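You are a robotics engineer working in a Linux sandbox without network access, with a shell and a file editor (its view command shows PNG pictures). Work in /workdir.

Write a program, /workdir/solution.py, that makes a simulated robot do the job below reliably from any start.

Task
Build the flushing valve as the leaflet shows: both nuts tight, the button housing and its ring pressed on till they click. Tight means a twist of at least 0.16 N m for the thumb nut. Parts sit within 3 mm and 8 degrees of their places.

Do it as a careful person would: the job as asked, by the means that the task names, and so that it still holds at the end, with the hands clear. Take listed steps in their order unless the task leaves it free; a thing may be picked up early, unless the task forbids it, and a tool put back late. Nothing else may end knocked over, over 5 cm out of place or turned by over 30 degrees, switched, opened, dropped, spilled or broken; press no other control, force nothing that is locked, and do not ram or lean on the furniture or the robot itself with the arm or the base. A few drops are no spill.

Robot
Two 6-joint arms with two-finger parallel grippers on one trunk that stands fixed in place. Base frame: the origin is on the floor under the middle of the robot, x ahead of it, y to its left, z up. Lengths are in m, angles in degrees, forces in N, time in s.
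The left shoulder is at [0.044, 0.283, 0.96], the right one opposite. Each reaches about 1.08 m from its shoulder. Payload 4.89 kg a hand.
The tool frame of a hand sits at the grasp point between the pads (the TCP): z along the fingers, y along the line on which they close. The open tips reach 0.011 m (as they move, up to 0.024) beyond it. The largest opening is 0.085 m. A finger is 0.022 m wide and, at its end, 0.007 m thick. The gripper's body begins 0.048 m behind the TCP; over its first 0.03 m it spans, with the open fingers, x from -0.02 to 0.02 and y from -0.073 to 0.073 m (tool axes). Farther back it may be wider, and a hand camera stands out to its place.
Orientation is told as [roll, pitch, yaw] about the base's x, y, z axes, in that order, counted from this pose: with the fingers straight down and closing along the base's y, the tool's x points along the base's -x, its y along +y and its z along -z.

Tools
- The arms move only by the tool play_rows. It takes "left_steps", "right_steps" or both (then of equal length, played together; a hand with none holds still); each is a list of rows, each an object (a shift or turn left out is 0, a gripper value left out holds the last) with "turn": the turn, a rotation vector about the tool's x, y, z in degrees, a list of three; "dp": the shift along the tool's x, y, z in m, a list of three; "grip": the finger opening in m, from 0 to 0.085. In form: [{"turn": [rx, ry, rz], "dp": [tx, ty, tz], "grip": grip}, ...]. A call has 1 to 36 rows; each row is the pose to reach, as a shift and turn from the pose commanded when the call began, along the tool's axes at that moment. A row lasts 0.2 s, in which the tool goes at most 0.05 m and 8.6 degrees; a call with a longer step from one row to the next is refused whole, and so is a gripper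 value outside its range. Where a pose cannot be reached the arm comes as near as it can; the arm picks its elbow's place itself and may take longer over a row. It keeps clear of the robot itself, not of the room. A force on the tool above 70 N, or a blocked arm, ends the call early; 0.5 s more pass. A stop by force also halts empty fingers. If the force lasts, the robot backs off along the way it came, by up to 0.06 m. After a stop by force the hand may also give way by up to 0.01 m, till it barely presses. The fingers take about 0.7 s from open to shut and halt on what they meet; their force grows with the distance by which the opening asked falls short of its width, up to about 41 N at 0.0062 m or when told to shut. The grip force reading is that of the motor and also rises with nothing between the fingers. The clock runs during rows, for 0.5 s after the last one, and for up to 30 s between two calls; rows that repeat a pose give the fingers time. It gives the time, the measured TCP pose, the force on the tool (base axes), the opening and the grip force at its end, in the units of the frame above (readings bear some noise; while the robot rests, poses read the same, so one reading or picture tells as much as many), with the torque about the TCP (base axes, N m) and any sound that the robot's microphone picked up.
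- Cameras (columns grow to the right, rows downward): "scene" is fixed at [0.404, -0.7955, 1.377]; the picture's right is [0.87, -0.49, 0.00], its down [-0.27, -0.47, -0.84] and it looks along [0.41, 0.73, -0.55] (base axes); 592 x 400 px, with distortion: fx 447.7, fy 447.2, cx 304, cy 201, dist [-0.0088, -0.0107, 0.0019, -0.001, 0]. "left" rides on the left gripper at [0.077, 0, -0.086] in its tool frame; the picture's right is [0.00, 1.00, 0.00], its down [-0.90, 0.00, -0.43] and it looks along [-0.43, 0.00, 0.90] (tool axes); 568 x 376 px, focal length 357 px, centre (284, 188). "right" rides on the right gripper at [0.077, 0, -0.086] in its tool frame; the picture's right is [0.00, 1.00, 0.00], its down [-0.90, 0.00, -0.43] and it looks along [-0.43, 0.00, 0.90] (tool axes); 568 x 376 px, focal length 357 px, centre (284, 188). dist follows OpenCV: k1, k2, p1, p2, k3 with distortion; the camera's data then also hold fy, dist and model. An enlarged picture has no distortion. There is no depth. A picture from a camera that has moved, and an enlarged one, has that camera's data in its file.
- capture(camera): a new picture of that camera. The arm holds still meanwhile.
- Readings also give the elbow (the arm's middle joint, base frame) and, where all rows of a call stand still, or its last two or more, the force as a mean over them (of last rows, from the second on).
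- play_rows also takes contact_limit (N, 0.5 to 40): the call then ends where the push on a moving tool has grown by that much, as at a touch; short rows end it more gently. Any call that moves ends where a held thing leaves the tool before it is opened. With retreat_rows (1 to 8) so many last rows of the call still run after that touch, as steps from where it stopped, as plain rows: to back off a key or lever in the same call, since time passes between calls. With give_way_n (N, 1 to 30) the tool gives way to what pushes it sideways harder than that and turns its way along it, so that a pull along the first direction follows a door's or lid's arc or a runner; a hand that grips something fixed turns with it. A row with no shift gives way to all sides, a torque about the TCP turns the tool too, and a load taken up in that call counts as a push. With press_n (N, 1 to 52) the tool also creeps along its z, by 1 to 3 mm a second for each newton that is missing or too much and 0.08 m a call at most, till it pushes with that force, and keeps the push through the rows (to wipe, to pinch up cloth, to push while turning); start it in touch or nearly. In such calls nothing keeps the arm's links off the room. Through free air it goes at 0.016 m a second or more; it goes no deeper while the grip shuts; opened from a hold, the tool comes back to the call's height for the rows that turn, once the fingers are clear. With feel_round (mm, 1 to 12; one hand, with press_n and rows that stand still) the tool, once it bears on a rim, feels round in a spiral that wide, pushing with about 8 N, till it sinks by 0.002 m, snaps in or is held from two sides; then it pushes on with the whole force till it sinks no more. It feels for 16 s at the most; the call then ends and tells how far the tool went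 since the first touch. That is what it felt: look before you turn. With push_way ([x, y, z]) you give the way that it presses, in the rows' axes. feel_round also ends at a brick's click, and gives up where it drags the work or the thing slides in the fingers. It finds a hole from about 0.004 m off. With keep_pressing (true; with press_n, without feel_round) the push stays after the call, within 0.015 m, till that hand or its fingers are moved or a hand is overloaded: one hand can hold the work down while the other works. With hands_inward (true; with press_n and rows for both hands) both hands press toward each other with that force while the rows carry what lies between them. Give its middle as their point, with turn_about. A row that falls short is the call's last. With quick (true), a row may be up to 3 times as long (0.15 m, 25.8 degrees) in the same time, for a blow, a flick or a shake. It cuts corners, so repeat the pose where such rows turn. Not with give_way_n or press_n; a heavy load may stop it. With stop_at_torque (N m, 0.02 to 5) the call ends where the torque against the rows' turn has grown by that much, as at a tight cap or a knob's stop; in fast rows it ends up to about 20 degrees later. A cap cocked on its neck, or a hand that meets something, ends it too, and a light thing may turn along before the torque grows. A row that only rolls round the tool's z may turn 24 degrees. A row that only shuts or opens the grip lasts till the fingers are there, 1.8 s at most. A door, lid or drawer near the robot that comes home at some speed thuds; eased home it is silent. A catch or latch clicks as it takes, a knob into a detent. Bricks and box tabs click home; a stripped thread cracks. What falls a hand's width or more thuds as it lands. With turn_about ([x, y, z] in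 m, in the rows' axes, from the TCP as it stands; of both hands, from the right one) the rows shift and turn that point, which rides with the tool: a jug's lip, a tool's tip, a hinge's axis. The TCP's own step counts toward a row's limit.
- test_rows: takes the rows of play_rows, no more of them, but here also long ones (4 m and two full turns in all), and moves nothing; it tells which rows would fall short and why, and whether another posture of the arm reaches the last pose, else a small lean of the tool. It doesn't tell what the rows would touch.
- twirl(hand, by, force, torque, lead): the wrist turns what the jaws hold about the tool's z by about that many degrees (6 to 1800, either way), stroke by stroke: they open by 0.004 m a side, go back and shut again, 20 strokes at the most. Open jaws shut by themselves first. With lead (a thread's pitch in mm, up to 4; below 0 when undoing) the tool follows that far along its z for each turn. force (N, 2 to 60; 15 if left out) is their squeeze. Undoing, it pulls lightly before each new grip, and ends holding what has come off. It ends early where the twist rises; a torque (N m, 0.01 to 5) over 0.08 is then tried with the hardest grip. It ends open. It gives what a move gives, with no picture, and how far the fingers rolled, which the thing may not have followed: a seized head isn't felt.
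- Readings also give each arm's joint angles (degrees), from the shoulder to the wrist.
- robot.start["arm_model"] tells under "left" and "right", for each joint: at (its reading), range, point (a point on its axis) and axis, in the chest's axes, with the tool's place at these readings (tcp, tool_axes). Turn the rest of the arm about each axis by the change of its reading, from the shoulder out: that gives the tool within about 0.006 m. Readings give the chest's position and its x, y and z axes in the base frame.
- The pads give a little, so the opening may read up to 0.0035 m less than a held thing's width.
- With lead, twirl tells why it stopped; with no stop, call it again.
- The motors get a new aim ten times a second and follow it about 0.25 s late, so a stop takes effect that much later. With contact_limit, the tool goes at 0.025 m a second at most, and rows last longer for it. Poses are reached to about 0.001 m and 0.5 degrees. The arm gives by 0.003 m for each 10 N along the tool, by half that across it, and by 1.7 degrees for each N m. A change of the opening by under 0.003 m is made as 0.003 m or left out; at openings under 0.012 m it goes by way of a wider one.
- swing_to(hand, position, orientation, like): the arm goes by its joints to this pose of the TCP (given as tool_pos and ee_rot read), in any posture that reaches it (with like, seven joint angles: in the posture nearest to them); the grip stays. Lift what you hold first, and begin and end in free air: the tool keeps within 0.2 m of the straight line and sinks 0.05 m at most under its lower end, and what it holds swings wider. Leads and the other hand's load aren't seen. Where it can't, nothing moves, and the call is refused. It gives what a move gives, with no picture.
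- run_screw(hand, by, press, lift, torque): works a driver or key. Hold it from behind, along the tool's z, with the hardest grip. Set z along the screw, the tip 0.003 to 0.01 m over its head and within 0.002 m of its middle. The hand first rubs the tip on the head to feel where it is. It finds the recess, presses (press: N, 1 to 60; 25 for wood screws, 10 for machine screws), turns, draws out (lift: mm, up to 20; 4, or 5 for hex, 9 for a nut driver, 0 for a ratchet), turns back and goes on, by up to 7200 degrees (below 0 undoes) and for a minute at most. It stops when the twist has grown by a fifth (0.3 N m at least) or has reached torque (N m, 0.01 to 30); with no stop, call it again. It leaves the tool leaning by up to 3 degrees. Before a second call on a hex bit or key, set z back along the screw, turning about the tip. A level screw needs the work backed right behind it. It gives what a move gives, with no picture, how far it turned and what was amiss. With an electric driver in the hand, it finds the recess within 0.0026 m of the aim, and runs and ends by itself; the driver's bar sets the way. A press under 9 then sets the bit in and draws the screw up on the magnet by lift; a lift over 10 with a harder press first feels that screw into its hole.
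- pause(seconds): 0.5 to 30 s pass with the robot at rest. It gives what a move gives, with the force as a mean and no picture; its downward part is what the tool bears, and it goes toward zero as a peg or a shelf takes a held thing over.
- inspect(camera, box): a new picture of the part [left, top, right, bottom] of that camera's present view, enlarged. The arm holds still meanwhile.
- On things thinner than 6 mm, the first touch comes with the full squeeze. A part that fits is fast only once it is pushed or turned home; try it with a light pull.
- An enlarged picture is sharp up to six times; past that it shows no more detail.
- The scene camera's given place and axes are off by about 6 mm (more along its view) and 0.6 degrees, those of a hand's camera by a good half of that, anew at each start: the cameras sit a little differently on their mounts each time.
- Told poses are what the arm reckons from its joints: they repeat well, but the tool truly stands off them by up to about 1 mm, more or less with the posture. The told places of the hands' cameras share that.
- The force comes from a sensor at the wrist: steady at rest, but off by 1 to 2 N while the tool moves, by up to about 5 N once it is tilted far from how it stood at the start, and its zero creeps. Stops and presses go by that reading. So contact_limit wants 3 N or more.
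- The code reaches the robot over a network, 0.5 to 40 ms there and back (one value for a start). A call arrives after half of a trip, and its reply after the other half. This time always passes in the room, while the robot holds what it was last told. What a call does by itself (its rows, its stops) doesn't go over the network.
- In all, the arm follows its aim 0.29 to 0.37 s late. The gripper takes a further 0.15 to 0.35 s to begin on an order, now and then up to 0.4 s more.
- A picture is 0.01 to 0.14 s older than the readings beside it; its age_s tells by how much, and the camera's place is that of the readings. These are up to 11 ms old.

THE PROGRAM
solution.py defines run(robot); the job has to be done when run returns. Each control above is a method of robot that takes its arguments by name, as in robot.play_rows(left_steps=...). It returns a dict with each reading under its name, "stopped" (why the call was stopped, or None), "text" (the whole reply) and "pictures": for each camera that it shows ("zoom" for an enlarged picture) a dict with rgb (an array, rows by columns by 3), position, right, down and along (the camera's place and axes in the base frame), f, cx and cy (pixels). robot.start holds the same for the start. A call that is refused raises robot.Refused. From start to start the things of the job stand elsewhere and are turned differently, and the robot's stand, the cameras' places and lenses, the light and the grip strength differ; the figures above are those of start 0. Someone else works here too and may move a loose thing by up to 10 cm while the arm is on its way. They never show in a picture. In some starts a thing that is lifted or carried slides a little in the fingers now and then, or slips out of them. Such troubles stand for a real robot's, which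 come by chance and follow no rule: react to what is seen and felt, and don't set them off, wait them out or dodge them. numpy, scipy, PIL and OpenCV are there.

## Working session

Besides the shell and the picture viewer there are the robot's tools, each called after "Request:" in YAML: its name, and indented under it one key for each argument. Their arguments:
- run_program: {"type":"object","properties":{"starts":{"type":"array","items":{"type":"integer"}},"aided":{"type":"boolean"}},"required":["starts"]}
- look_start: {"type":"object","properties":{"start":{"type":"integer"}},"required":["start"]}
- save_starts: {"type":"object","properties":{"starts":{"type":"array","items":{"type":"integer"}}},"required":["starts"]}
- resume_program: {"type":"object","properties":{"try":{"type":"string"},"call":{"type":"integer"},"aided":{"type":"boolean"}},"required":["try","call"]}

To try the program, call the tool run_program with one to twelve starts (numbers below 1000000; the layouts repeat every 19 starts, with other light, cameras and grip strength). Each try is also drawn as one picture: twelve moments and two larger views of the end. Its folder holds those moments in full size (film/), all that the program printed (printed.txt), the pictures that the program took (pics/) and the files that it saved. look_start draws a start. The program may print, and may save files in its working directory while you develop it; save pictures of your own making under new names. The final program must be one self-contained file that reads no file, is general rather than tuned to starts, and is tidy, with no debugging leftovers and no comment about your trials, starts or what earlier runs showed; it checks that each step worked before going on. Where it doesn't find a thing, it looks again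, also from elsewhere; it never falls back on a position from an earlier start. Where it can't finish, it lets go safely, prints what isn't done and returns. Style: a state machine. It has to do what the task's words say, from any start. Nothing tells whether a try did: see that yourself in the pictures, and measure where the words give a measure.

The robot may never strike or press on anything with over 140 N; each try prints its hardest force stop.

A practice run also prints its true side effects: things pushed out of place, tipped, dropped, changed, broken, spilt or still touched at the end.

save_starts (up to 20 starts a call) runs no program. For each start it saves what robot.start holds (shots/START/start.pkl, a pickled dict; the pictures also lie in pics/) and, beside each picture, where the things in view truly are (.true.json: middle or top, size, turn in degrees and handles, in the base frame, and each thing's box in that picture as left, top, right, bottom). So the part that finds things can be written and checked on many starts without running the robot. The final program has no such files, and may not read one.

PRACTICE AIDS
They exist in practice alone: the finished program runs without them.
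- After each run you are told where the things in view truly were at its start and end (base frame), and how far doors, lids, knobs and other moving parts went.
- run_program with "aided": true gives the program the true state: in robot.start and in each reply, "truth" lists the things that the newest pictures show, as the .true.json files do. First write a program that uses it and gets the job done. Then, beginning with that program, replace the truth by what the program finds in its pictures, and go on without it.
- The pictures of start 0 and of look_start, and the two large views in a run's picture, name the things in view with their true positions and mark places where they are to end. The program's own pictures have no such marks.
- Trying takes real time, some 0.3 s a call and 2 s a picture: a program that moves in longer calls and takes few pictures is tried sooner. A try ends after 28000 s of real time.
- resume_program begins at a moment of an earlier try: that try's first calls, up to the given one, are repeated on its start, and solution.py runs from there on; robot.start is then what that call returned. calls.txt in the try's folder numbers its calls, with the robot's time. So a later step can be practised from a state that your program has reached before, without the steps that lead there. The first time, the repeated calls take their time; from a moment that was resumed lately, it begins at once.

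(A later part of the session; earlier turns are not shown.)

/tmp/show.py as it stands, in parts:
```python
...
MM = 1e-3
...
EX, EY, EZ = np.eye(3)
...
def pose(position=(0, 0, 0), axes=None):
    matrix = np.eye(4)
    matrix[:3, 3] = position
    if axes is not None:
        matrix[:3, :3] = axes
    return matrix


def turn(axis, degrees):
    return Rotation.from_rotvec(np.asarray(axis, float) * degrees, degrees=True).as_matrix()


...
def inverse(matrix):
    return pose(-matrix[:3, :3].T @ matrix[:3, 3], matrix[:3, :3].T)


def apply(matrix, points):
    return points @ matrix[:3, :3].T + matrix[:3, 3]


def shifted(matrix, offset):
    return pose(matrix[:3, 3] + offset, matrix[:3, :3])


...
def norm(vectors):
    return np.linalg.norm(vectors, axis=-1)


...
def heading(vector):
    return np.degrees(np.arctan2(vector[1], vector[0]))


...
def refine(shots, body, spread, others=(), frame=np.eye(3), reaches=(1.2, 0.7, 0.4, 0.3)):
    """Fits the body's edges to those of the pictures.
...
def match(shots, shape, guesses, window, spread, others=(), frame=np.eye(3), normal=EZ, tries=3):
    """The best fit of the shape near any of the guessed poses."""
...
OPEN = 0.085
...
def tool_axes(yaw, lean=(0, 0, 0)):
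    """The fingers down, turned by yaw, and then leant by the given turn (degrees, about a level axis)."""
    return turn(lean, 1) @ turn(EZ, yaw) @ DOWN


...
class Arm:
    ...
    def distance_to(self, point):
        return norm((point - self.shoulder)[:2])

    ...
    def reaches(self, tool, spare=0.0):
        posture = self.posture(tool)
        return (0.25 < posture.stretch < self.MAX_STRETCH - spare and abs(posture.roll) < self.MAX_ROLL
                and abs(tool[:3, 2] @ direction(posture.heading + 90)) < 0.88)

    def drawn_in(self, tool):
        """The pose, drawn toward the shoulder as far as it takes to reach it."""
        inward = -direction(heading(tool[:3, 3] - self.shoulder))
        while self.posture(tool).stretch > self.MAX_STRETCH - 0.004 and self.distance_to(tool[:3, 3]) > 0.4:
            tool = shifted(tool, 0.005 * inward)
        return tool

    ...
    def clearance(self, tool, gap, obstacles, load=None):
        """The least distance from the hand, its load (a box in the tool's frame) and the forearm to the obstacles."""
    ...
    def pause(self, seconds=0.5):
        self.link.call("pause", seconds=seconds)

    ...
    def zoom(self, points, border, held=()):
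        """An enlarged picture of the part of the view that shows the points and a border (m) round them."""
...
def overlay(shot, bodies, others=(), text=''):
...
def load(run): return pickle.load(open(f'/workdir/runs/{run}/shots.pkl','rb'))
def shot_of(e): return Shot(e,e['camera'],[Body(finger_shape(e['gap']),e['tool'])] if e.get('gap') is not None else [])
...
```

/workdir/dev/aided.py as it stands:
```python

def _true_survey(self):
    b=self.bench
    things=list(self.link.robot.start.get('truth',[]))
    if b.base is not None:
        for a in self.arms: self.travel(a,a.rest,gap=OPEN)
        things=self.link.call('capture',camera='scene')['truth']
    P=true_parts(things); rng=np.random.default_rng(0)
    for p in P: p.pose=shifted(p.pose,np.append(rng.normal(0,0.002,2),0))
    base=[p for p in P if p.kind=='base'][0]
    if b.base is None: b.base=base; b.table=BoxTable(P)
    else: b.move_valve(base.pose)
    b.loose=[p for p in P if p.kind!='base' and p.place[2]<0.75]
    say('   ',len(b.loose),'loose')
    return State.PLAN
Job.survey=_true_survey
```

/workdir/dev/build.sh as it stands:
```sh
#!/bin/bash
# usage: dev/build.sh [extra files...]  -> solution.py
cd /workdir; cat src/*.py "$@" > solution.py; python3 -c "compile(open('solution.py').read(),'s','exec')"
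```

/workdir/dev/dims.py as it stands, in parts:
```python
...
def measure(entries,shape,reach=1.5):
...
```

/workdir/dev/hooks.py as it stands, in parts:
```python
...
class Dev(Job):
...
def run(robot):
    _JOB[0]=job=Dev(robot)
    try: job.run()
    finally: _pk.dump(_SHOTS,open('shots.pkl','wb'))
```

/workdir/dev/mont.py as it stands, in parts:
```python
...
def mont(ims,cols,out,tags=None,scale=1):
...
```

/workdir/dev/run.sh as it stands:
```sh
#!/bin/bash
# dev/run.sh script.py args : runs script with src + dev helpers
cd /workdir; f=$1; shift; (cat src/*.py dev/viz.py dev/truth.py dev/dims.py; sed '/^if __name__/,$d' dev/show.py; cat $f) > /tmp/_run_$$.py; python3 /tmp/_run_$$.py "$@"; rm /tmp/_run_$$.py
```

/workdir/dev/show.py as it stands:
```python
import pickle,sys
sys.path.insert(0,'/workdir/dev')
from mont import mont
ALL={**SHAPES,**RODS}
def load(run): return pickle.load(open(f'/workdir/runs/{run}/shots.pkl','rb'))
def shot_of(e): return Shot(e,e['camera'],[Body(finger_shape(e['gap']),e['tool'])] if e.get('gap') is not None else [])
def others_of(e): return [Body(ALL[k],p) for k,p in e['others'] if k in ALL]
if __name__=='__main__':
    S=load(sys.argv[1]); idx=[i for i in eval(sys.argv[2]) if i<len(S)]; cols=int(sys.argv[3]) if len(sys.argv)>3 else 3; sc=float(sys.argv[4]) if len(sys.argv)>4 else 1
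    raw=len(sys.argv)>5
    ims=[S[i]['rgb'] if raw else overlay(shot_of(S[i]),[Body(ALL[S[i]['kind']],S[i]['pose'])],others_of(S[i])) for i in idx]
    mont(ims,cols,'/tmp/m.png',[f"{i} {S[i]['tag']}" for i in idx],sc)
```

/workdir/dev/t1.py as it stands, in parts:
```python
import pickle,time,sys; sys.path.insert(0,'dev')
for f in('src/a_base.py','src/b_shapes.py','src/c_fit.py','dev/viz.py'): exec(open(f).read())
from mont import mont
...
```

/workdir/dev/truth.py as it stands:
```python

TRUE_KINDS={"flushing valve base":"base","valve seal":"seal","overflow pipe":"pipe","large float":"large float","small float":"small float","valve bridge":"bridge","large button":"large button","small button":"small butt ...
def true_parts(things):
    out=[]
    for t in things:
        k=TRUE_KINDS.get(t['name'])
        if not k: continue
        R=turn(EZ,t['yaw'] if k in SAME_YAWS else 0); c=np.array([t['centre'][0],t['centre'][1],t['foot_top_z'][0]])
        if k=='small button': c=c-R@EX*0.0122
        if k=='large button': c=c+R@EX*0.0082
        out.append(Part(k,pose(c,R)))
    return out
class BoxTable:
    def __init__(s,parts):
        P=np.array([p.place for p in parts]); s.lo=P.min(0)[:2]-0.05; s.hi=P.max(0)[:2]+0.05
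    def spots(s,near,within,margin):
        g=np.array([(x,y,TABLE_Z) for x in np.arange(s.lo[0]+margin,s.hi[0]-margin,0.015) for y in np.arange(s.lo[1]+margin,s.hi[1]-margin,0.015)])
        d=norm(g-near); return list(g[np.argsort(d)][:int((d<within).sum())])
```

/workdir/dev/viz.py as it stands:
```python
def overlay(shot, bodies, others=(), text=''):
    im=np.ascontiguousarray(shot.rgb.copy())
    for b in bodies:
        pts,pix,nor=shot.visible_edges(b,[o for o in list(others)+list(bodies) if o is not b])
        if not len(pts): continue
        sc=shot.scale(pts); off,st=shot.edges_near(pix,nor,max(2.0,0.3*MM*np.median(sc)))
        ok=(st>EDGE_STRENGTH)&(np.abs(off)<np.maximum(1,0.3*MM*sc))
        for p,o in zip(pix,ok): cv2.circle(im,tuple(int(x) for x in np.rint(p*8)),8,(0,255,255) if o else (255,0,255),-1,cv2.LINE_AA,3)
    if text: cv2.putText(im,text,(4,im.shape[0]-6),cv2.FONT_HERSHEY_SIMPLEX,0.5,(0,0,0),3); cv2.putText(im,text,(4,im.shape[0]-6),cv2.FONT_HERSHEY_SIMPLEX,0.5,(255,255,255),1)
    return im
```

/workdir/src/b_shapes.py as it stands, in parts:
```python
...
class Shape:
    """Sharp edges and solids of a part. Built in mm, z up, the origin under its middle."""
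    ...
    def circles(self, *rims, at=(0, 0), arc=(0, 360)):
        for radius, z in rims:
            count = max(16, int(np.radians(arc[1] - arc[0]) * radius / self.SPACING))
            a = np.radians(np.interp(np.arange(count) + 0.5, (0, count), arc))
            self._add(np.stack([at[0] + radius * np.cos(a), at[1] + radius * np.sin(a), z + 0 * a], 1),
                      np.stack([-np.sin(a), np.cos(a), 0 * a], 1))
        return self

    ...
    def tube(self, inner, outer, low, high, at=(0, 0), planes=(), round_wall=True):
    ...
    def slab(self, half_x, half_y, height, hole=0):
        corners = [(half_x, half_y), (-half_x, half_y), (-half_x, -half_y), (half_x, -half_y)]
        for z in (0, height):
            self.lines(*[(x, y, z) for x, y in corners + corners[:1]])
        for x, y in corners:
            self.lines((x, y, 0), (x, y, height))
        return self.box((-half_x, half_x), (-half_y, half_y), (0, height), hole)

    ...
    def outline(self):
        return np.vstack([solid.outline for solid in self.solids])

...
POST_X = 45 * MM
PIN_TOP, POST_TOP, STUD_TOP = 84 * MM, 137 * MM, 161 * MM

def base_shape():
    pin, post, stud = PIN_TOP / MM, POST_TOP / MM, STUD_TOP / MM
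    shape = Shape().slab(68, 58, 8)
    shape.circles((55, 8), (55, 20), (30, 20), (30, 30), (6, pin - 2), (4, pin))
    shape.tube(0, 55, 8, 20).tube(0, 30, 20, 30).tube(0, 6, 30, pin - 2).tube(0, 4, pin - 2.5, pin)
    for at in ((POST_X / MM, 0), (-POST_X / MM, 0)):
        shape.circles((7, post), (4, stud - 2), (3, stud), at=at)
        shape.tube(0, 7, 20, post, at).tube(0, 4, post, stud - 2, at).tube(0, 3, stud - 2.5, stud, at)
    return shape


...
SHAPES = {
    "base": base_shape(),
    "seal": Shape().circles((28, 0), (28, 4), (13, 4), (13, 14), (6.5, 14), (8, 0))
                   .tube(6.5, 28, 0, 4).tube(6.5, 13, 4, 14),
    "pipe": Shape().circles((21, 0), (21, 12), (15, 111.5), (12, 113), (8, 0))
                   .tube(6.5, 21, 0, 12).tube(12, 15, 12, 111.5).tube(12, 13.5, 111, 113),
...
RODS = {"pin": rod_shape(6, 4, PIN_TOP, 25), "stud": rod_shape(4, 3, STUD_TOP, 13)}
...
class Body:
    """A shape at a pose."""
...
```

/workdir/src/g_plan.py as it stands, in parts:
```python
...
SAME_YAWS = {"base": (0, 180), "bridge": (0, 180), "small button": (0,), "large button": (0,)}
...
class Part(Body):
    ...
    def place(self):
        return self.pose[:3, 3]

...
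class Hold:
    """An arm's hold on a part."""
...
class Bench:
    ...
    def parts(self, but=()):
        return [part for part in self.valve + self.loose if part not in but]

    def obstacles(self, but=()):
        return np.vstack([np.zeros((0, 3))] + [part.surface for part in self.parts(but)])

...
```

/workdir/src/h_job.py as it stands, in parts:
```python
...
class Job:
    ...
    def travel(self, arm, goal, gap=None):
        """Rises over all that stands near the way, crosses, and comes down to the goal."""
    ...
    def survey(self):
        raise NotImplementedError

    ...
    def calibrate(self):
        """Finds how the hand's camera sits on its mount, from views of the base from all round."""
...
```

```bash
cd /workdir && sed -n '/PICK large float/,$p' runs/011_start4/log.txt | grep -v '  grip' | cut -c1-250 | sed 's/stopped in row \([0-9]*\) ([a-z]* hand): the force on the tool changed by as much as was asked; the comm[a-z]*/touch \1/'; grep -E '^(fingers|strokes|stopped|sound|heard)' runs/011_start4/printed.txt
```

```text
[ 242.3 #141] PICK large float left
[ 252.7 #145]     fit36 large float sup 0.82 n 469 d [-1.4 -1.1  0.8] r [ 0.  0. -0.] at [729.2 181.8 740.8]
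[ 255.4 #148]     fit37 large float sup 0.91 n 477 d [0.  0.1 1.6] r [-0.   0.1 -0. ] at [729.2 181.9 740.8]
[ 261.7 #153] AIM large float left
[ 266.9 #156]     fit38 large float sup 0.96 n 462 d [-0.   0.7  1.6] r [-0.2  0.2  0. ] at [813.  -25.7 919.5]
[ 266.9 #157]     fit39 base sup 0.78 n 742 d [ 1.8 -0.2 -0.2] r [-0.2 -0.   0.1] at [780.1 -31.4 739.3]
[ 266.9 #158]     fit40 pipe sup 0.95 n 162 d [-0.3  0.2 -0.2] r [-0. -0.  0.] at [779.6 -30.4 785.7]
[ 266.9 #158] INSERT large float left
[ 279.9 #165]     over seat 20.00  F [-0.2 -0.3 -0.3]
[ 279.9 #165] LET_GO large float left
[ 283.1 #167] CHECK large float left
[ 285.6 #170]     fit41 large float sup 0.96 n 328 d [ 0.5 -0.7  1.3] r [-0.1  0.1  0. ] at [780.1 -31.1 796.6]
[ 285.6 #170] PLAN 
[ 285.6 #170] PICK small float left
[ 290.4 #173]     fit42 small float sup 0.88 n 416 d [-3.8  0.2  0.6] r [ 0.  0. -0.] at [789.4 119.1 740.6]
[ 293.0 #176]     fit43 small float sup 0.94 n 433 d [-0.1  0.1  1.7] r [ 0.   0.1 -0. ] at [789.3 119.2 740.9]
[ 299.1 #181] AIM small float left
[ 303.9 #184]     fit44 small float sup 0.97 n 420 d [-0.  -0.4  1.3] r [-0.1  0.   0. ] at [807.2 -44.6 919.2]
[ 303.9 #185]     fit45 base sup 0.82 n 618 d [-0.1  0.6  0.5] r [-0.1  0.1 -0.1] at [780.  -30.7 739.8]
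[ 303.9 #186]     fit46 pipe sup 0.93 n 178 d [-0.2  0.1 -0.5] r [-0.  0.  0.] at [779.6 -29.9 786. ]
[ 303.9 #186] INSERT small float left
[ 314.4 #191]     play_rows {'contact_limit': 5} stopped= touch 5 [] F [0.6, -1.1, 0.4] T [0.12, 0.09, -0.01] z [0.7791, -0.0299, 0.8547] gap 0.046
[ 314.4 #191]     over seat 0.89  F [ 0.6 -1.1  0.4]
[ 314.4 #191] LET_GO small float left
[ 317.6 #193] CHECK small float left
[ 320.1 #196]     fit47 small float sup 0.95 n 274 d [-0.5 -0.3  0.8] r [ 0.  0. -0.] at [779.1 -30.2 830.6]
[ 320.1 #196] PLAN 
[ 320.1 #196] PICK bridge right
[ 330.7 #200]     fit48 bridge sup 0.93 n 391 d [0.6 0.4 0.9] r [0.  0.1 0.3] at [ 911.3 -443.5  740.9]
[ 333.4 #202]     play_rows {'contact_limit': 5} stopped= touch 1 [] F [1.1, 1.0, 0.8] T [-0.16, 0.11, 0.01] z [0.9119, -0.4436, 0.7669] gap 0.0665
[ 333.4 #202]   SETBACK the right arm was stopped: touch 1 pose now lies on the row's line, as far along as the tool got
[ 333.4 #202] RECOVER bridge right
[ 333.4 #202] SURVEY 
[ 339.1 #205]     7 loose
[ 339.1 #205] PLAN 
[ 339.1 #205] PICK bridge right
[ 344.9 #208]     fit49 bridge sup 0.95 n 391 d [1.1 0.4 0.9] r [0.  0.1 0.3] at [ 949.9 -500.5  740.9]
[ 347.4 #211]     fit50 bridge sup 0.88 n 358 d [ 0.3 -0.   1.8] r [ 0.  0. -0.] at [ 950.1 -500.6  740.9]
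[ 353.6 #216] AIM bridge right
[ 361.1 #220]     fit51 bridge sup 0.89 n 326 d [ 0.1 -0.   1.9] r [-0.1 -0.1 -0.1] at [ 765.8 -107.6  921.1]
[ 361.1 #221]     fit52 base sup 0.91 n 799 d [-1.1  0.8 -0.4] r [ 0.3 -0.  -0.4] at [779.2 -30.4 739.6]
[ 361.1 #221] INSERT bridge right
[ 368.8 #225]     play_rows {'contact_limit': 5} stopped= touch 11 [] F [0.9, -0.1, 1.5] T [0.05, 0.14, 0.01] z [0.7789, -0.0313, 0.8971] gap 0.0481
[ 368.8 #225]     over seat -0.76  F [ 0.9 -0.1  1.5]
[ 368.8 #225] LET_GO bridge right
[ 371.6 #227] CHECK bridge right
[ 374.2 #230]     fit53 bridge sup 0.95 n 304 d [-0.5 -0.4 -0.7] r [ 0.   0.  -0.3] at [778.7 -30.9 875.9]
[ 374.2 #230] PLAN 
[ 374.2 #230] PICK nut right
[ 379.8 #233]     fit54 nut sup 0.98 n 109 d [0.1 1.3 1.5] r [ 0.  0. -0.] at [670.  -89.3 741.5]
[ 382.1 #236]     fit55 nut sup 0.95 n 108 d [ 0.3 -0.   2.5] r [0. 0. 0.] at [670.3 -89.4 741.6]
[ 387.6 #241] AIM nut right
[ 392.4 #244]     fit56 nut sup 0.96 n 79 d [0.5 0.1 1.6] r [ 0.  -0.1  0. ] at [762.7  -8.3 920.6]
[ 392.4 #245]     fit57 base sup 0.86 n 605 d [-0.5 -1.  -0.4] r [-0.   0.   0.1] at [778.7 -31.4 739.2]
[ 392.4 #246]     fit58 stud sup 1.00 n 46 d [ 0.1  0.2 -0.1] r [-0.  0.  0.] at [738.5 -11.3 739.1]
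[ 392.4 #246] INSERT nut right
[ 399.7 #252]     play_rows {'contact_limit': 5} stopped= touch 6 [] F [0.8, -0.1, 1.5] T [-0.07, 0.08, 0.02] z [0.7387, -0.0109, 0.9241] gap 0.0244
[ 399.7 #252] TIGHTEN nut right
[ 465.8 #253]     twirl {'hand': 'right', 'by': 1800, 'force': 15, 'torque': 0.22, 'lead': 1.25} stopped= None [] F [0.6, 0.8, 0.5] T [-0.13, 0.08, 0.0] z [0.7377, -0.0112, 0.9203] gap 0.0373
[ 531.2 #254]     twirl {'hand': 'right', 'by': 1800, 'force': 15, 'torque': 0.22, 'lead': 1.25} stopped= None [] F [0.7, 0.1, 0.2] T [-0.04, 0.1, 0.01] z [0.7382, -0.0107, 0.9172] gap 0.0373
[ 567.3 #255]     twirl {'hand': 'right', 'by': 1800, 'force': 15, 'torque': 0.22, 'lead': 1.25} stopped= the twist at the wrist rose to the torque asked for [] F [1.0, 0.3, -0.1] T [-0.06, 0.14, 0.0] z [0.7382, -0.0105, 0.9164] gap 0.0363
[ 567.3 #255] LET_GO nut right
[ 570.4 #257] CHECK nut right
[ 572.9 #260]     fit59 nut sup 0.99 n 108 d [-1.2 -0.   0.7] r [-0.  0.  0.] at [737.3 -11.3 886.9]
[ 572.9 #260] PLAN 
[ 572.9 #260] PICK nut right
[ 578.4 #263]     fit60 nut sup 0.96 n 109 d [-1.1 -1.9  1.5] r [-0.  0.  0.] at [ 741.7 -126.8  741.5]
[ 580.7 #266]     fit61 nut sup 0.97 n 108 d [0.3 0.2 2.3] r [-0.  0.  0.] at [ 741.9 -126.6  741.4]
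[ 586.0 #271] AIM nut right
[ 591.2 #274]     fit62 nut sup 0.97 n 75 d [ 1.  -0.5  1.5] r [ 0.  -0.2  0. ] at [843.7 -43.9 923.1]
[ 591.2 #275]     fit63 base sup 0.93 n 219 d [-1.   0.8  0.5] r [0.1 0.1 0.3] at [777.7 -30.6 739.7]
[ 591.2 #276]     fit64 stud sup 1.00 n 46 d [ 0.3 -0.2  0.1] r [0. 0. 0.] at [818.4 -50.5 739.8]
[ 591.2 #276] INSERT nut right
[ 598.1 #281]     play_rows {'contact_limit': 5} stopped= touch 7 [] F [0.5, -0.3, 0.6] T [0.02, -0.03, 0.02] z [0.819, -0.0501, 0.924] gap 0.0239
[ 598.1 #281] TIGHTEN nut right
[ 663.8 #282]     twirl {'hand': 'right', 'by': 1800, 'force': 15, 'torque': 0.22, 'lead': 1.25} stopped= None [] F [0.6, -1.1, 0.8] T [0.13, 0.07, 0.02] z [0.8187, -0.0514, 0.9206] gap 0.0373
[ 727.7 #283]     twirl {'hand': 'right', 'by': 1800, 'force': 15, 'torque': 0.22, 'lead': 1.25} stopped= None [] F [1.1, -0.3, 1.1] T [0.02, 0.16, 0.02] z [0.8186, -0.0518, 0.9172] gap 0.0373
[ 762.7 #284]     twirl {'hand': 'right', 'by': 1800, 'force': 15, 'torque': 0.22, 'lead': 1.25} stopped= the twist at the wrist rose to the torque asked for [] F [0.9, -0.8, -0.1] T [0.11, 0.12, 0.0] z [0.8186, -0.0518, 0.9165] gap 0.0363
[ 762.7 #284] LET_GO nut right
[ 765.7 #286] CHECK nut right
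[ 768.3 #289]     fit65 nut sup 0.98 n 108 d [-0.4 -1.2  0.2] r [-0.  0.  0.] at [818.  -51.7 887. ]
[ 768.3 #289] PLAN 
[ 768.3 #289] PICK housing right
[ 773.3 #292]     fit66 housing sup 0.68 n 511 d [-0.6 -2.4  1.4] r [0. 0. 0.] at [ 671.1 -371.7  741.4]
[ 775.8 #295]     fit67 housing sup 0.77 n 514 d [-0.2  0.   2.8] r [0. 0. 0.] at [ 670.9 -371.6  741.9]
[ 781.9 #300] AIM housing right
[ 789.8 #304]     fit68 housing sup 0.83 n 499 d [-0.5 -0.5  2.9] r [-0.1  0.5 -0. ] at [811.3 -19.8 925.6]
[ 789.8 #305]     fit69 base sup 0.93 n 243 d [ 0.1 -1.2 -0.3] r [-0.   0.  -0.7] at [777.8 -31.8 739.4]
[ 789.8 #306]     fit70 pipe sup 0.96 n 112 d [-0.1 -0.1  0.2] r [-0.  0.  0.] at [777.5 -31.2 786.2]
[ 789.8 #306] INSERT housing right
[ 797.6 #312] PRESS housing right
[ 800.3 #313]     play_rows {'press_n': 48} stopped= None ['heard=snap'] F [-0.1, -3.3, 34.6] T [0.16, 0.08, 0.06] z [0.7792, -0.0305, 0.9084] gap 0.0483
[ 800.3 #313]     over seat -20.35  F [-0.1 -3.3 34.6]
[ 800.3 #313] LET_GO housing right
[ 803.9 #315] CHECK housing right
[ 806.5 #318]     fit71 housing sup 0.75 n 514 d [ 0.1  0.1 -1.4] r [0. 0. 0.] at [777.5 -31.  887. ]
[ 806.5 #318] PLAN 
[ 806.5 #318] PICK small button right
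[ 811.2 #321]     fit72 small button sup 0.98 n 132 d [ 2.2  2.8 -1.1] r [-0.  -0.  -0.6] at [ 947.8 -341.3  738.9]
[ 813.6 #324]     fit73 small button sup 0.92 n 131 d [ 0.2  0.5 -0.2] r [ 0.   0.  -0.2] at [ 948.  -340.8  738.9]
[ 819.2 #329] AIM small button right
[ 829.2 #333]     fit74 small button sup 0.93 n 88 d [0.5 0.  0.2] r [ 0.6 -0.1 -1.4] at [763.4 -61.2 940.9]
[ 829.2 #334]     fit75 base sup 0.90 n 251 d [1.1 0.4 0.6] r [-0.  -0.1 -0.2] at [778.9 -31.4 740. ]
[ 829.2 #335]     fit76 housing sup 0.84 n 463 d [-0.8 -0.4 -0.8] r [ 0. -0. -0.] at [777.8 -31.  886.8]
[ 829.2 #335] INSERT small button right
[ 836.4 #341]     play_rows {'contact_limit': 5} stopped= touch 5 [] F [0.4, -2.1, 0.5] T [0.23, 0.12, 0.01] z [0.7665, -0.026, 0.9567] gap 0.0156
[ 836.4 #341]     over seat 4.88  F [ 0.4 -2.1  0.5]
[ 836.4 #341]   SETBACK the small button caught on its way in
[ 836.4 #341] RECOVER small button right
fingers rolled: 1030.0
strokes: 7 ['left_mean force', 'right_mean force', 'fingers rolled', 'strokes']
fingers rolled: 900.0
strokes: 6 ['left_mean force', 'right_mean force', 'fingers rolled', 'strokes']
fingers rolled: 227.0
strokes: 4
stopped: the twist at the wrist rose to the torque asked for ['left_mean force', 'right_mean force', 'fingers rolled', 'strokes']
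fingers rolled: 1050.0
strokes: 7 ['left_mean force', 'right_mean force', 'fingers rolled', 'strokes']
fingers rolled: 900.0
strokes: 6 ['left_mean force', 'right_mean force', 'fingers rolled', 'strokes']
fingers rolled: 202.0
strokes: 4
stopped: the twist at the wrist rose to the torque asked for ['left_mean force', 'right_mean force', 'fingers rolled', 'strokes']
```

```bash
cd /workdir
python3 - <<'EOF'
s=open('src/b_shapes.py').read()
s=s.replace('''    shape = Shape().slab(68, 58, 8)
    shape.circles((55, 8), (55, 20), (30, 20), (30, 30), (6, pin - 2), (4, pin))
    shape.tube(0, 55, 8, 20).tube(0, 30, 20, 30).tube(0, 6, 30, pin - 2)''','''    shape = Shape().slab(68, 58, 6)
    shape.circles((55, 6), (55, 18), (30, 18), (30, 28.4), (6, pin - 2), (4, pin))
    shape.tube(0, 55, 6, 18).tube(0, 30, 18, 28.4).tube(0, 6, 28.4, pin - 2)''')
s=s.replace("shape.tube(0, 7, 20, post, at)","shape.tube(0, 7, 18, post, at)").replace("84 * MM, 137 * MM, 161 * MM","82 * MM, 135 * MM, 159 * MM")
open('src/b_shapes.py','w').write(s)
EOF
cat > dev/e6.py <<'EOF'

def run(robot):
    _JOB[0]=job=Dev(robot); job.survey(); b=job.bench; out=[]
    for arm in job.arms:
        job.hold=Hold(arm,b.base,None,None); job.calibrate()
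        for part in [p for p in b.parts() if p.kind=='base' or min(job.arms,key=lambda a:a.distance_to(p.place)) is arm]:
            h=part.top-part.place[2]; mid=part.place+EZ*h/2; ahead=heading(part.place-arm.shoulder)
            for roll,lean in ((-130,0),(-50,-10),(0,-25),(50,-10),(130,0)):
                d=0.15+h*0.7
                axes=tool_axes(ahead+roll)@turn(EY,lean)@arm.mount[:3,:3]
                tool=pose(mid-d*axes[:,2],axes)@inverse(arm.mount)
                for _ in range(12):
                    tool=arm.drawn_in(tool)
                    if arm.clearance(tool,OPEN,b.obstacles())>0.012 and tool[2,3]>0.79: break
                    tool=shifted(tool,-0.015*axes[:,2])
                if not arm.reaches(tool): continue
                job.travel(arm,tool,gap=OPEN); arm.pause()
                pieces=[part.outline] if part.kind!='base' else [part.outline[part.outline[:,2]<part.place[2]+0.031],apply(part.pose,RODS['pin'].outline),apply(part.pose,RODS['stud'].outline+[0.045,0,-0.006]),apply(part.pose,RODS['stud'].outline+[-0.045,0,-0.006])]
                for pts in pieces:
                    s=arm.zoom(pts,0.008)
                    out.append(dict(rgb=s.rgb,f=s.f,cx=s.centre[0]+.5,cy=s.centre[1]+.5,camera=s.camera,tool=arm.tool,gap=arm.gap,kind=part.kind,pose=part.pose,id=b.parts().index(part),side=arm.side,table=arm.table_z,tag=part.kind,others=[]))
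    _pk.dump(out,open('shots.pkl','wb'))
EOF
dev/build.sh dev/truth.py dev/hooks.py dev/aided.py dev/e6.py
```

```text
(no output)
```

Request:
run_program:
  starts: [12]
  aided: true

```text
start 12: the program ran to its end; ended at 524 s after 315 calls; force stops 0; side effects: none; picture: runs/012_start12/film.png
truly, at the start (base frame, m): flushing valve base middle [0.71, 0.022, 0.819], turned 4.0 degrees; valve seal middle [0.925, 0.075, 0.747], turned -145.0 degrees; overflow pipe middle [0.841, -0.022, 0.796], turned 118.0 degrees; large float middle [0.811, 0.195, 0.757], turned -95.0 degrees; small float middle [0.677, 0.158, 0.75], turned -37.0 degrees; valve bridge middle [0.994, -0.13, 0.745], turned 88.0 degrees; large button middle [0.782, -0.231, 0.752], turned -45.0 degrees; small button middle [0.937, -0.028, 0.752], turned -27.0 degrees; thumb nut middle [0.721, -0.137, 0.748], turned -160.0 degrees; thumb nut middle [0.73, -0.264, 0.748], turned 176.0 degrees; button housing middle [0.912, -0.381, 0.758], turned -86.0 degrees; button ring middle [0.95, -0.271, 0.747], turned 36.0 degrees
truly, at the end (base frame, m): flushing valve base middle [0.71, 0.022, 0.819], turned 4.0 degrees; valve seal middle [0.925, 0.075, 0.747], turned -145.0 degrees; overflow pipe middle [0.841, -0.022, 0.796], turned 118.0 degrees; large float middle [0.811, 0.195, 0.757], turned -95.0 degrees; small float middle [0.677, 0.158, 0.75], turned -37.0 degrees; valve bridge middle [0.994, -0.13, 0.745], turned 88.0 degrees; large button middle [0.782, -0.231, 0.752], turned -45.0 degrees; thumb nut middle [0.721, -0.137, 0.748], turned -160.0 degrees; thumb nut middle [0.73, -0.264, 0.748], turned 176.0 degrees; button housing middle [0.912,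 -0.381, 0.758], turned -86.0 degrees; button ring middle [0.95, -0.271, 0.747], turned 36.0 degrees; flushing valve leaflet middle [1.176, -0.057, 0.873], turned -88.0 degrees
```

```bash
cd /workdir; grep mount runs/012_start12/log.txt; cat > dev/t4.py <<'EOF'
S=load('012_start12'); ids=sorted({(e['id'],e['side']) for e in S})
want=sys.argv[1].split(',') if len(sys.argv)>1 else None
ims=[]
for i,side in ids:
    V=[e for e in S if e['id']==i and e['side']==side]; kind=V[0]['kind']
    if want and kind not in want: continue
    shots=[shot_of(e) for e in V]; shape=SHAPES[kind]
    yaw=3 if kind in SAME_YAWS else .1
    f=match(shots[:1],shape,[V[0]['pose']],0.006,(3,3,2,.01,.01,yaw))
    f=refine(shots,Body(shape,f.pose),(3,3,3,.01,.01,yaw),reaches=(2,1.2,.7,.4,.3))
    singles=[refine([s],Body(shape,f.pose),(3,3,3,.2,.2,yaw)) for s in shots]
    print(kind,side,len(V),'table',round(V[0]['table']/MM,2),'joint',np.round(f.pose[:3,3]/MM,2),round(f.support,2),'single dz',[round(float(g.pose[2,3]-f.pose[2,3])/MM,1) for g in singles],'dxy',[round(float(norm((g.pose-f.pose)[:2,3]))/MM,1) for g in singles])
    # each view is shifted sideways alone, so that the calibration's errors don't blur the result
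    E=[]
    for s in shots:
        g=refine([s],Body(shape,f.pose),(.03,.03,.01,.01,.01,.01),frame=s.camera[:3,:3]); E.append((s,Body(shape,g.pose),[]))
    if want: measure(E,shape,1.5); ims+= [overlay(s,[b]) for s,b,_ in E[:3]]+[shots[2].rgb]
if ims: mont(ims,4,'/tmp/m.png',None,0.85)
EOF
dev/run.sh dev/t4.py; dev/run.sh dev/t4.py 'housing,small button,large button,ring'
```

```text
[  47.1 #28]     mount 9 [-1.78  1.95 -6.35] [ 0.08 -0.02  0.18] base [710.   22.3 741.1] [-5.e-04  2.e-04  1.e+00] miss 0.27
[ 235.2 #144]     mount 9 [-2.18  2.06  2.26] [-0.09  0.4  -0.21] base [709.8  21.2 740.4] [2.e-04 9.e-04 1.e+00] miss 0.28
base left 20 table 741.13 joint [710.09  22.45 741.56] 0.75 single dz [0.5, 0.4, 0.0, -0.5, 0.1, 1.3, -0.7, -0.6, -0.3, -0.8, -0.9, -0.8, -0.3, 0.5, -0.6, -1.5, -0.3, 1.0, -0.7, -0.7] dxy [0.3, 0.2, 0.3, 0.2, 0.2, 0.8, 0.1, 0.4, 0.4, 0.9, 0.3, 0.1, 0.2, 0.4, 0.4, 1.0, 0.2, 0.5, 0.3, 0.2]
base right 20 table 740.43 joint [709.8   21.35 740.78] 0.76 single dz [0.7, 1.7, -0.4, -0.4, -0.1, 0.0, -0.5, -0.2, -0.3, -0.5, -1.0, -0.7, -0.2, 1.1, -0.4, -0.5, 0.1, 1.3, 0.7, 0.1] dxy [0.0, 0.5, 0.6, 0.2, 0.1, 0.0, 0.2, 0.1, 0.3, 0.4, 0.3, 0.5, 0.2, 0.8, 0.4, 0.1, 0.5, 0.6, 0.4, 0.3]
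seal left 5 table 741.13 joint [925.33  75.07 740.92] 0.97 single dz [0.1, 0.0, 0.0, 0.2, 0.1] dxy [0.2, 0.2, 0.3, 0.1, 0.1]
pipe right 5 table 740.43 joint [840.29 -23.01 740.08] 0.73 single dz [0.9, 1.1, 0.5, 1.2, 1.2] dxy [0.7, 0.9, 1.1, 1.2, 0.8]
large float left 5 table 741.13 joint [810.56 195.37 740.98] 0.86 single dz [0.1, -0.1, -0.2, 0.2, 0.1] dxy [0.3, 0.2, 0.0, 0.3, 0.1]
small float left 5 table 741.13 joint [676.49 157.84 740.92] 0.94 single dz [-0.0, 0.0, 0.2, -0.1, -0.1] dxy [0.2, 0.1, 0.3, 0.1, 0.1]
bridge right 5 table 740.43 joint [ 994.35 -131.04  740.07] 0.8 single dz [0.3, 0.3, 0.0, -0.3, 0.4] dxy [0.2, 0.5, 0.9, 0.2, 0.1]
large button right 5 table 740.43 joint [ 786.79 -237.6   739.82] 0.76 single dz [-1.0, -1.0, -1.3, -0.9, -0.8] dxy [0.8, 0.8, 1.7, 1.0, 0.7]
small button right 5 table 740.43 joint [926.8  -22.73 739.59] 0.83 single dz [-2.1, -1.3, -2.7, -1.8, -1.2] dxy [0.9, 1.1, 2.7, 1.2, 0.7]
nut right 5 table 740.43 joint [ 720.32 -137.5   740.12] 0.9 single dz [0.7, 1.0, 0.6, 0.6, 1.1] dxy [0.4, 0.7, 0.9, 0.4, 0.4]
nut right 5 table 740.43 joint [ 729.16 -264.95  740.16] 0.88 single dz [0.9, 1.1, 0.6, 0.8, 1.0] dxy [0.4, 0.7, 1.0, 0.5, 0.5]
housing right 5 table 740.43 joint [ 911.25 -381.46  740.1 ] 0.71 single dz [0.8, 1.0, 0.5, 1.1, 0.9] dxy [0.5, 1.1, 1.3, 1.0, 0.6]
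ring right 5 table 740.43 joint [ 949.13 -272.06  740.5 ] 0.73 single dz [1.0, 0.7, 0.4, 0.6, 1.1] dxy [0.4, 0.5, 0.8, 0.4, 0.6]
large button right 5 table 740.43 joint [ 786.79 -237.6   739.82] 0.76 single dz [-1.0, -1.0, -1.3, -0.9, -0.8] dxy [0.8, 0.8, 1.7, 1.0, 0.7]
  circ r= 20.0 at    0 z=   0.0  n= 117 in=0.79  dr=-0.04±0.06 dz=+0.80±0.13
  circ r= 20.0 at    0 z=  24.0  n= 230 in=0.69  dr=-0.10±0.03 dz=+0.13±0.06
  circ r=  6.0 at   -9 z=  24.0  n= 125 in=0.22  dr=-0.07±0.06 dz=+0.79±0.11
  line d=  3.6 z=  24.0  n= 130 in=0.72  dr=+0.20±0.04 dz=+0.17±0.07
  line d=  3.6 z=   0.0  n=  52 in=0.96  dr=+0.16±0.12 dz=+1.47±0.40
small button right 5 table 740.43 joint [926.8  -22.73 739.59] 0.83 single dz [-2.1, -1.3, -2.7, -1.8, -1.2] dxy [0.9, 1.1, 2.7, 1.2, 0.7]
  circ r= 20.0 at   -0 z=   0.0  n=  57 in=0.84  dr=-0.07±0.07 dz=+0.28±0.25
  circ r= 20.0 at   -0 z=  24.0  n= 175 in=0.67  dr=-0.08±0.04 dz=-0.44±0.07
  circ r=  3.0 at   12 z=  24.0  n=  80 in=0.57  dr=+0.02±0.05 dz=+0.20±0.10
  line d=  4.4 z=  24.0  n= 130 in=0.85  dr=+0.03±0.04 dz=-0.08±0.08
  line d=  4.4 z=   0.0  n=  78 in=0.86  dr=+0.19±0.14 dz=+0.10±0.24
housing right 5 table 740.43 joint [ 911.25 -381.46  740.1 ] 0.71 single dz [0.8, 1.0, 0.5, 1.1, 0.9] dxy [0.5, 1.1, 1.3, 1.0, 0.6]
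  circ r= 20.5 at    0 z=   0.0  n= 169 in=0.96  dr=+0.58±0.05 dz=-0.71±0.15
  circ r= 16.3 at   -0 z=   0.0 unseen
  circ r= 24.5 at    0 z=  21.0  n= 233 in=0.83  dr=+0.11±0.04 dz=-1.35±0.11
  circ r= 24.5 at    0 z=  35.0  n= 493 in=0.63  dr=-0.00±0.03 dz=+0.11±0.05
  circ r= 23.5 at    0 z=  36.0  n= 490 in=0.63  dr=+0.38±0.02 dz=-0.08±0.04
  circ r= 21.5 at    0 z=  36.0  n= 450 in=0.55  dr=-0.18±0.02 dz=+0.06±0.05
  circ r= 20.5 at    0 z=  35.0  n= 425 in=0.95  dr=+0.11±0.02 dz=-0.01±0.04
  circ r= 20.5 at    0 z=  26.0  n= 223 in=0.84  dr=+0.28±0.06 dz=-0.54±0.09
ring right 5 table 740.43 joint [ 949.13 -272.06  740.5 ] 0.73 single dz [1.0, 0.7, 0.4, 0.6, 1.1] dxy [0.4, 0.5, 0.8, 0.4, 0.6]
  circ r= 28.0 at   -0 z=   0.0  n= 254 in=0.85  dr=+0.02±0.04 dz=-0.36±0.11
  circ r= 24.8 at   -0 z=   0.0  n= 190 in=0.90  dr=+0.59±0.10 dz=+0.03±0.14
  circ r= 28.0 at   -0 z=  12.0  n= 559 in=0.59  dr=+0.00±0.02 dz=-0.36±0.04
  circ r= 24.8 at   -0 z=  15.0  n= 515 in=0.85  dr=+0.24±0.02 dz=-0.12±0.04
  circ r= 20.8 at    0 z=  15.0  n= 435 in=0.86  dr=+0.33±0.02 dz=-0.12±0.04
  circ r= 20.8 at    0 z=  11.0  n= 253 in=0.64  dr=+0.45±0.06 dz=-0.57±0.10
```

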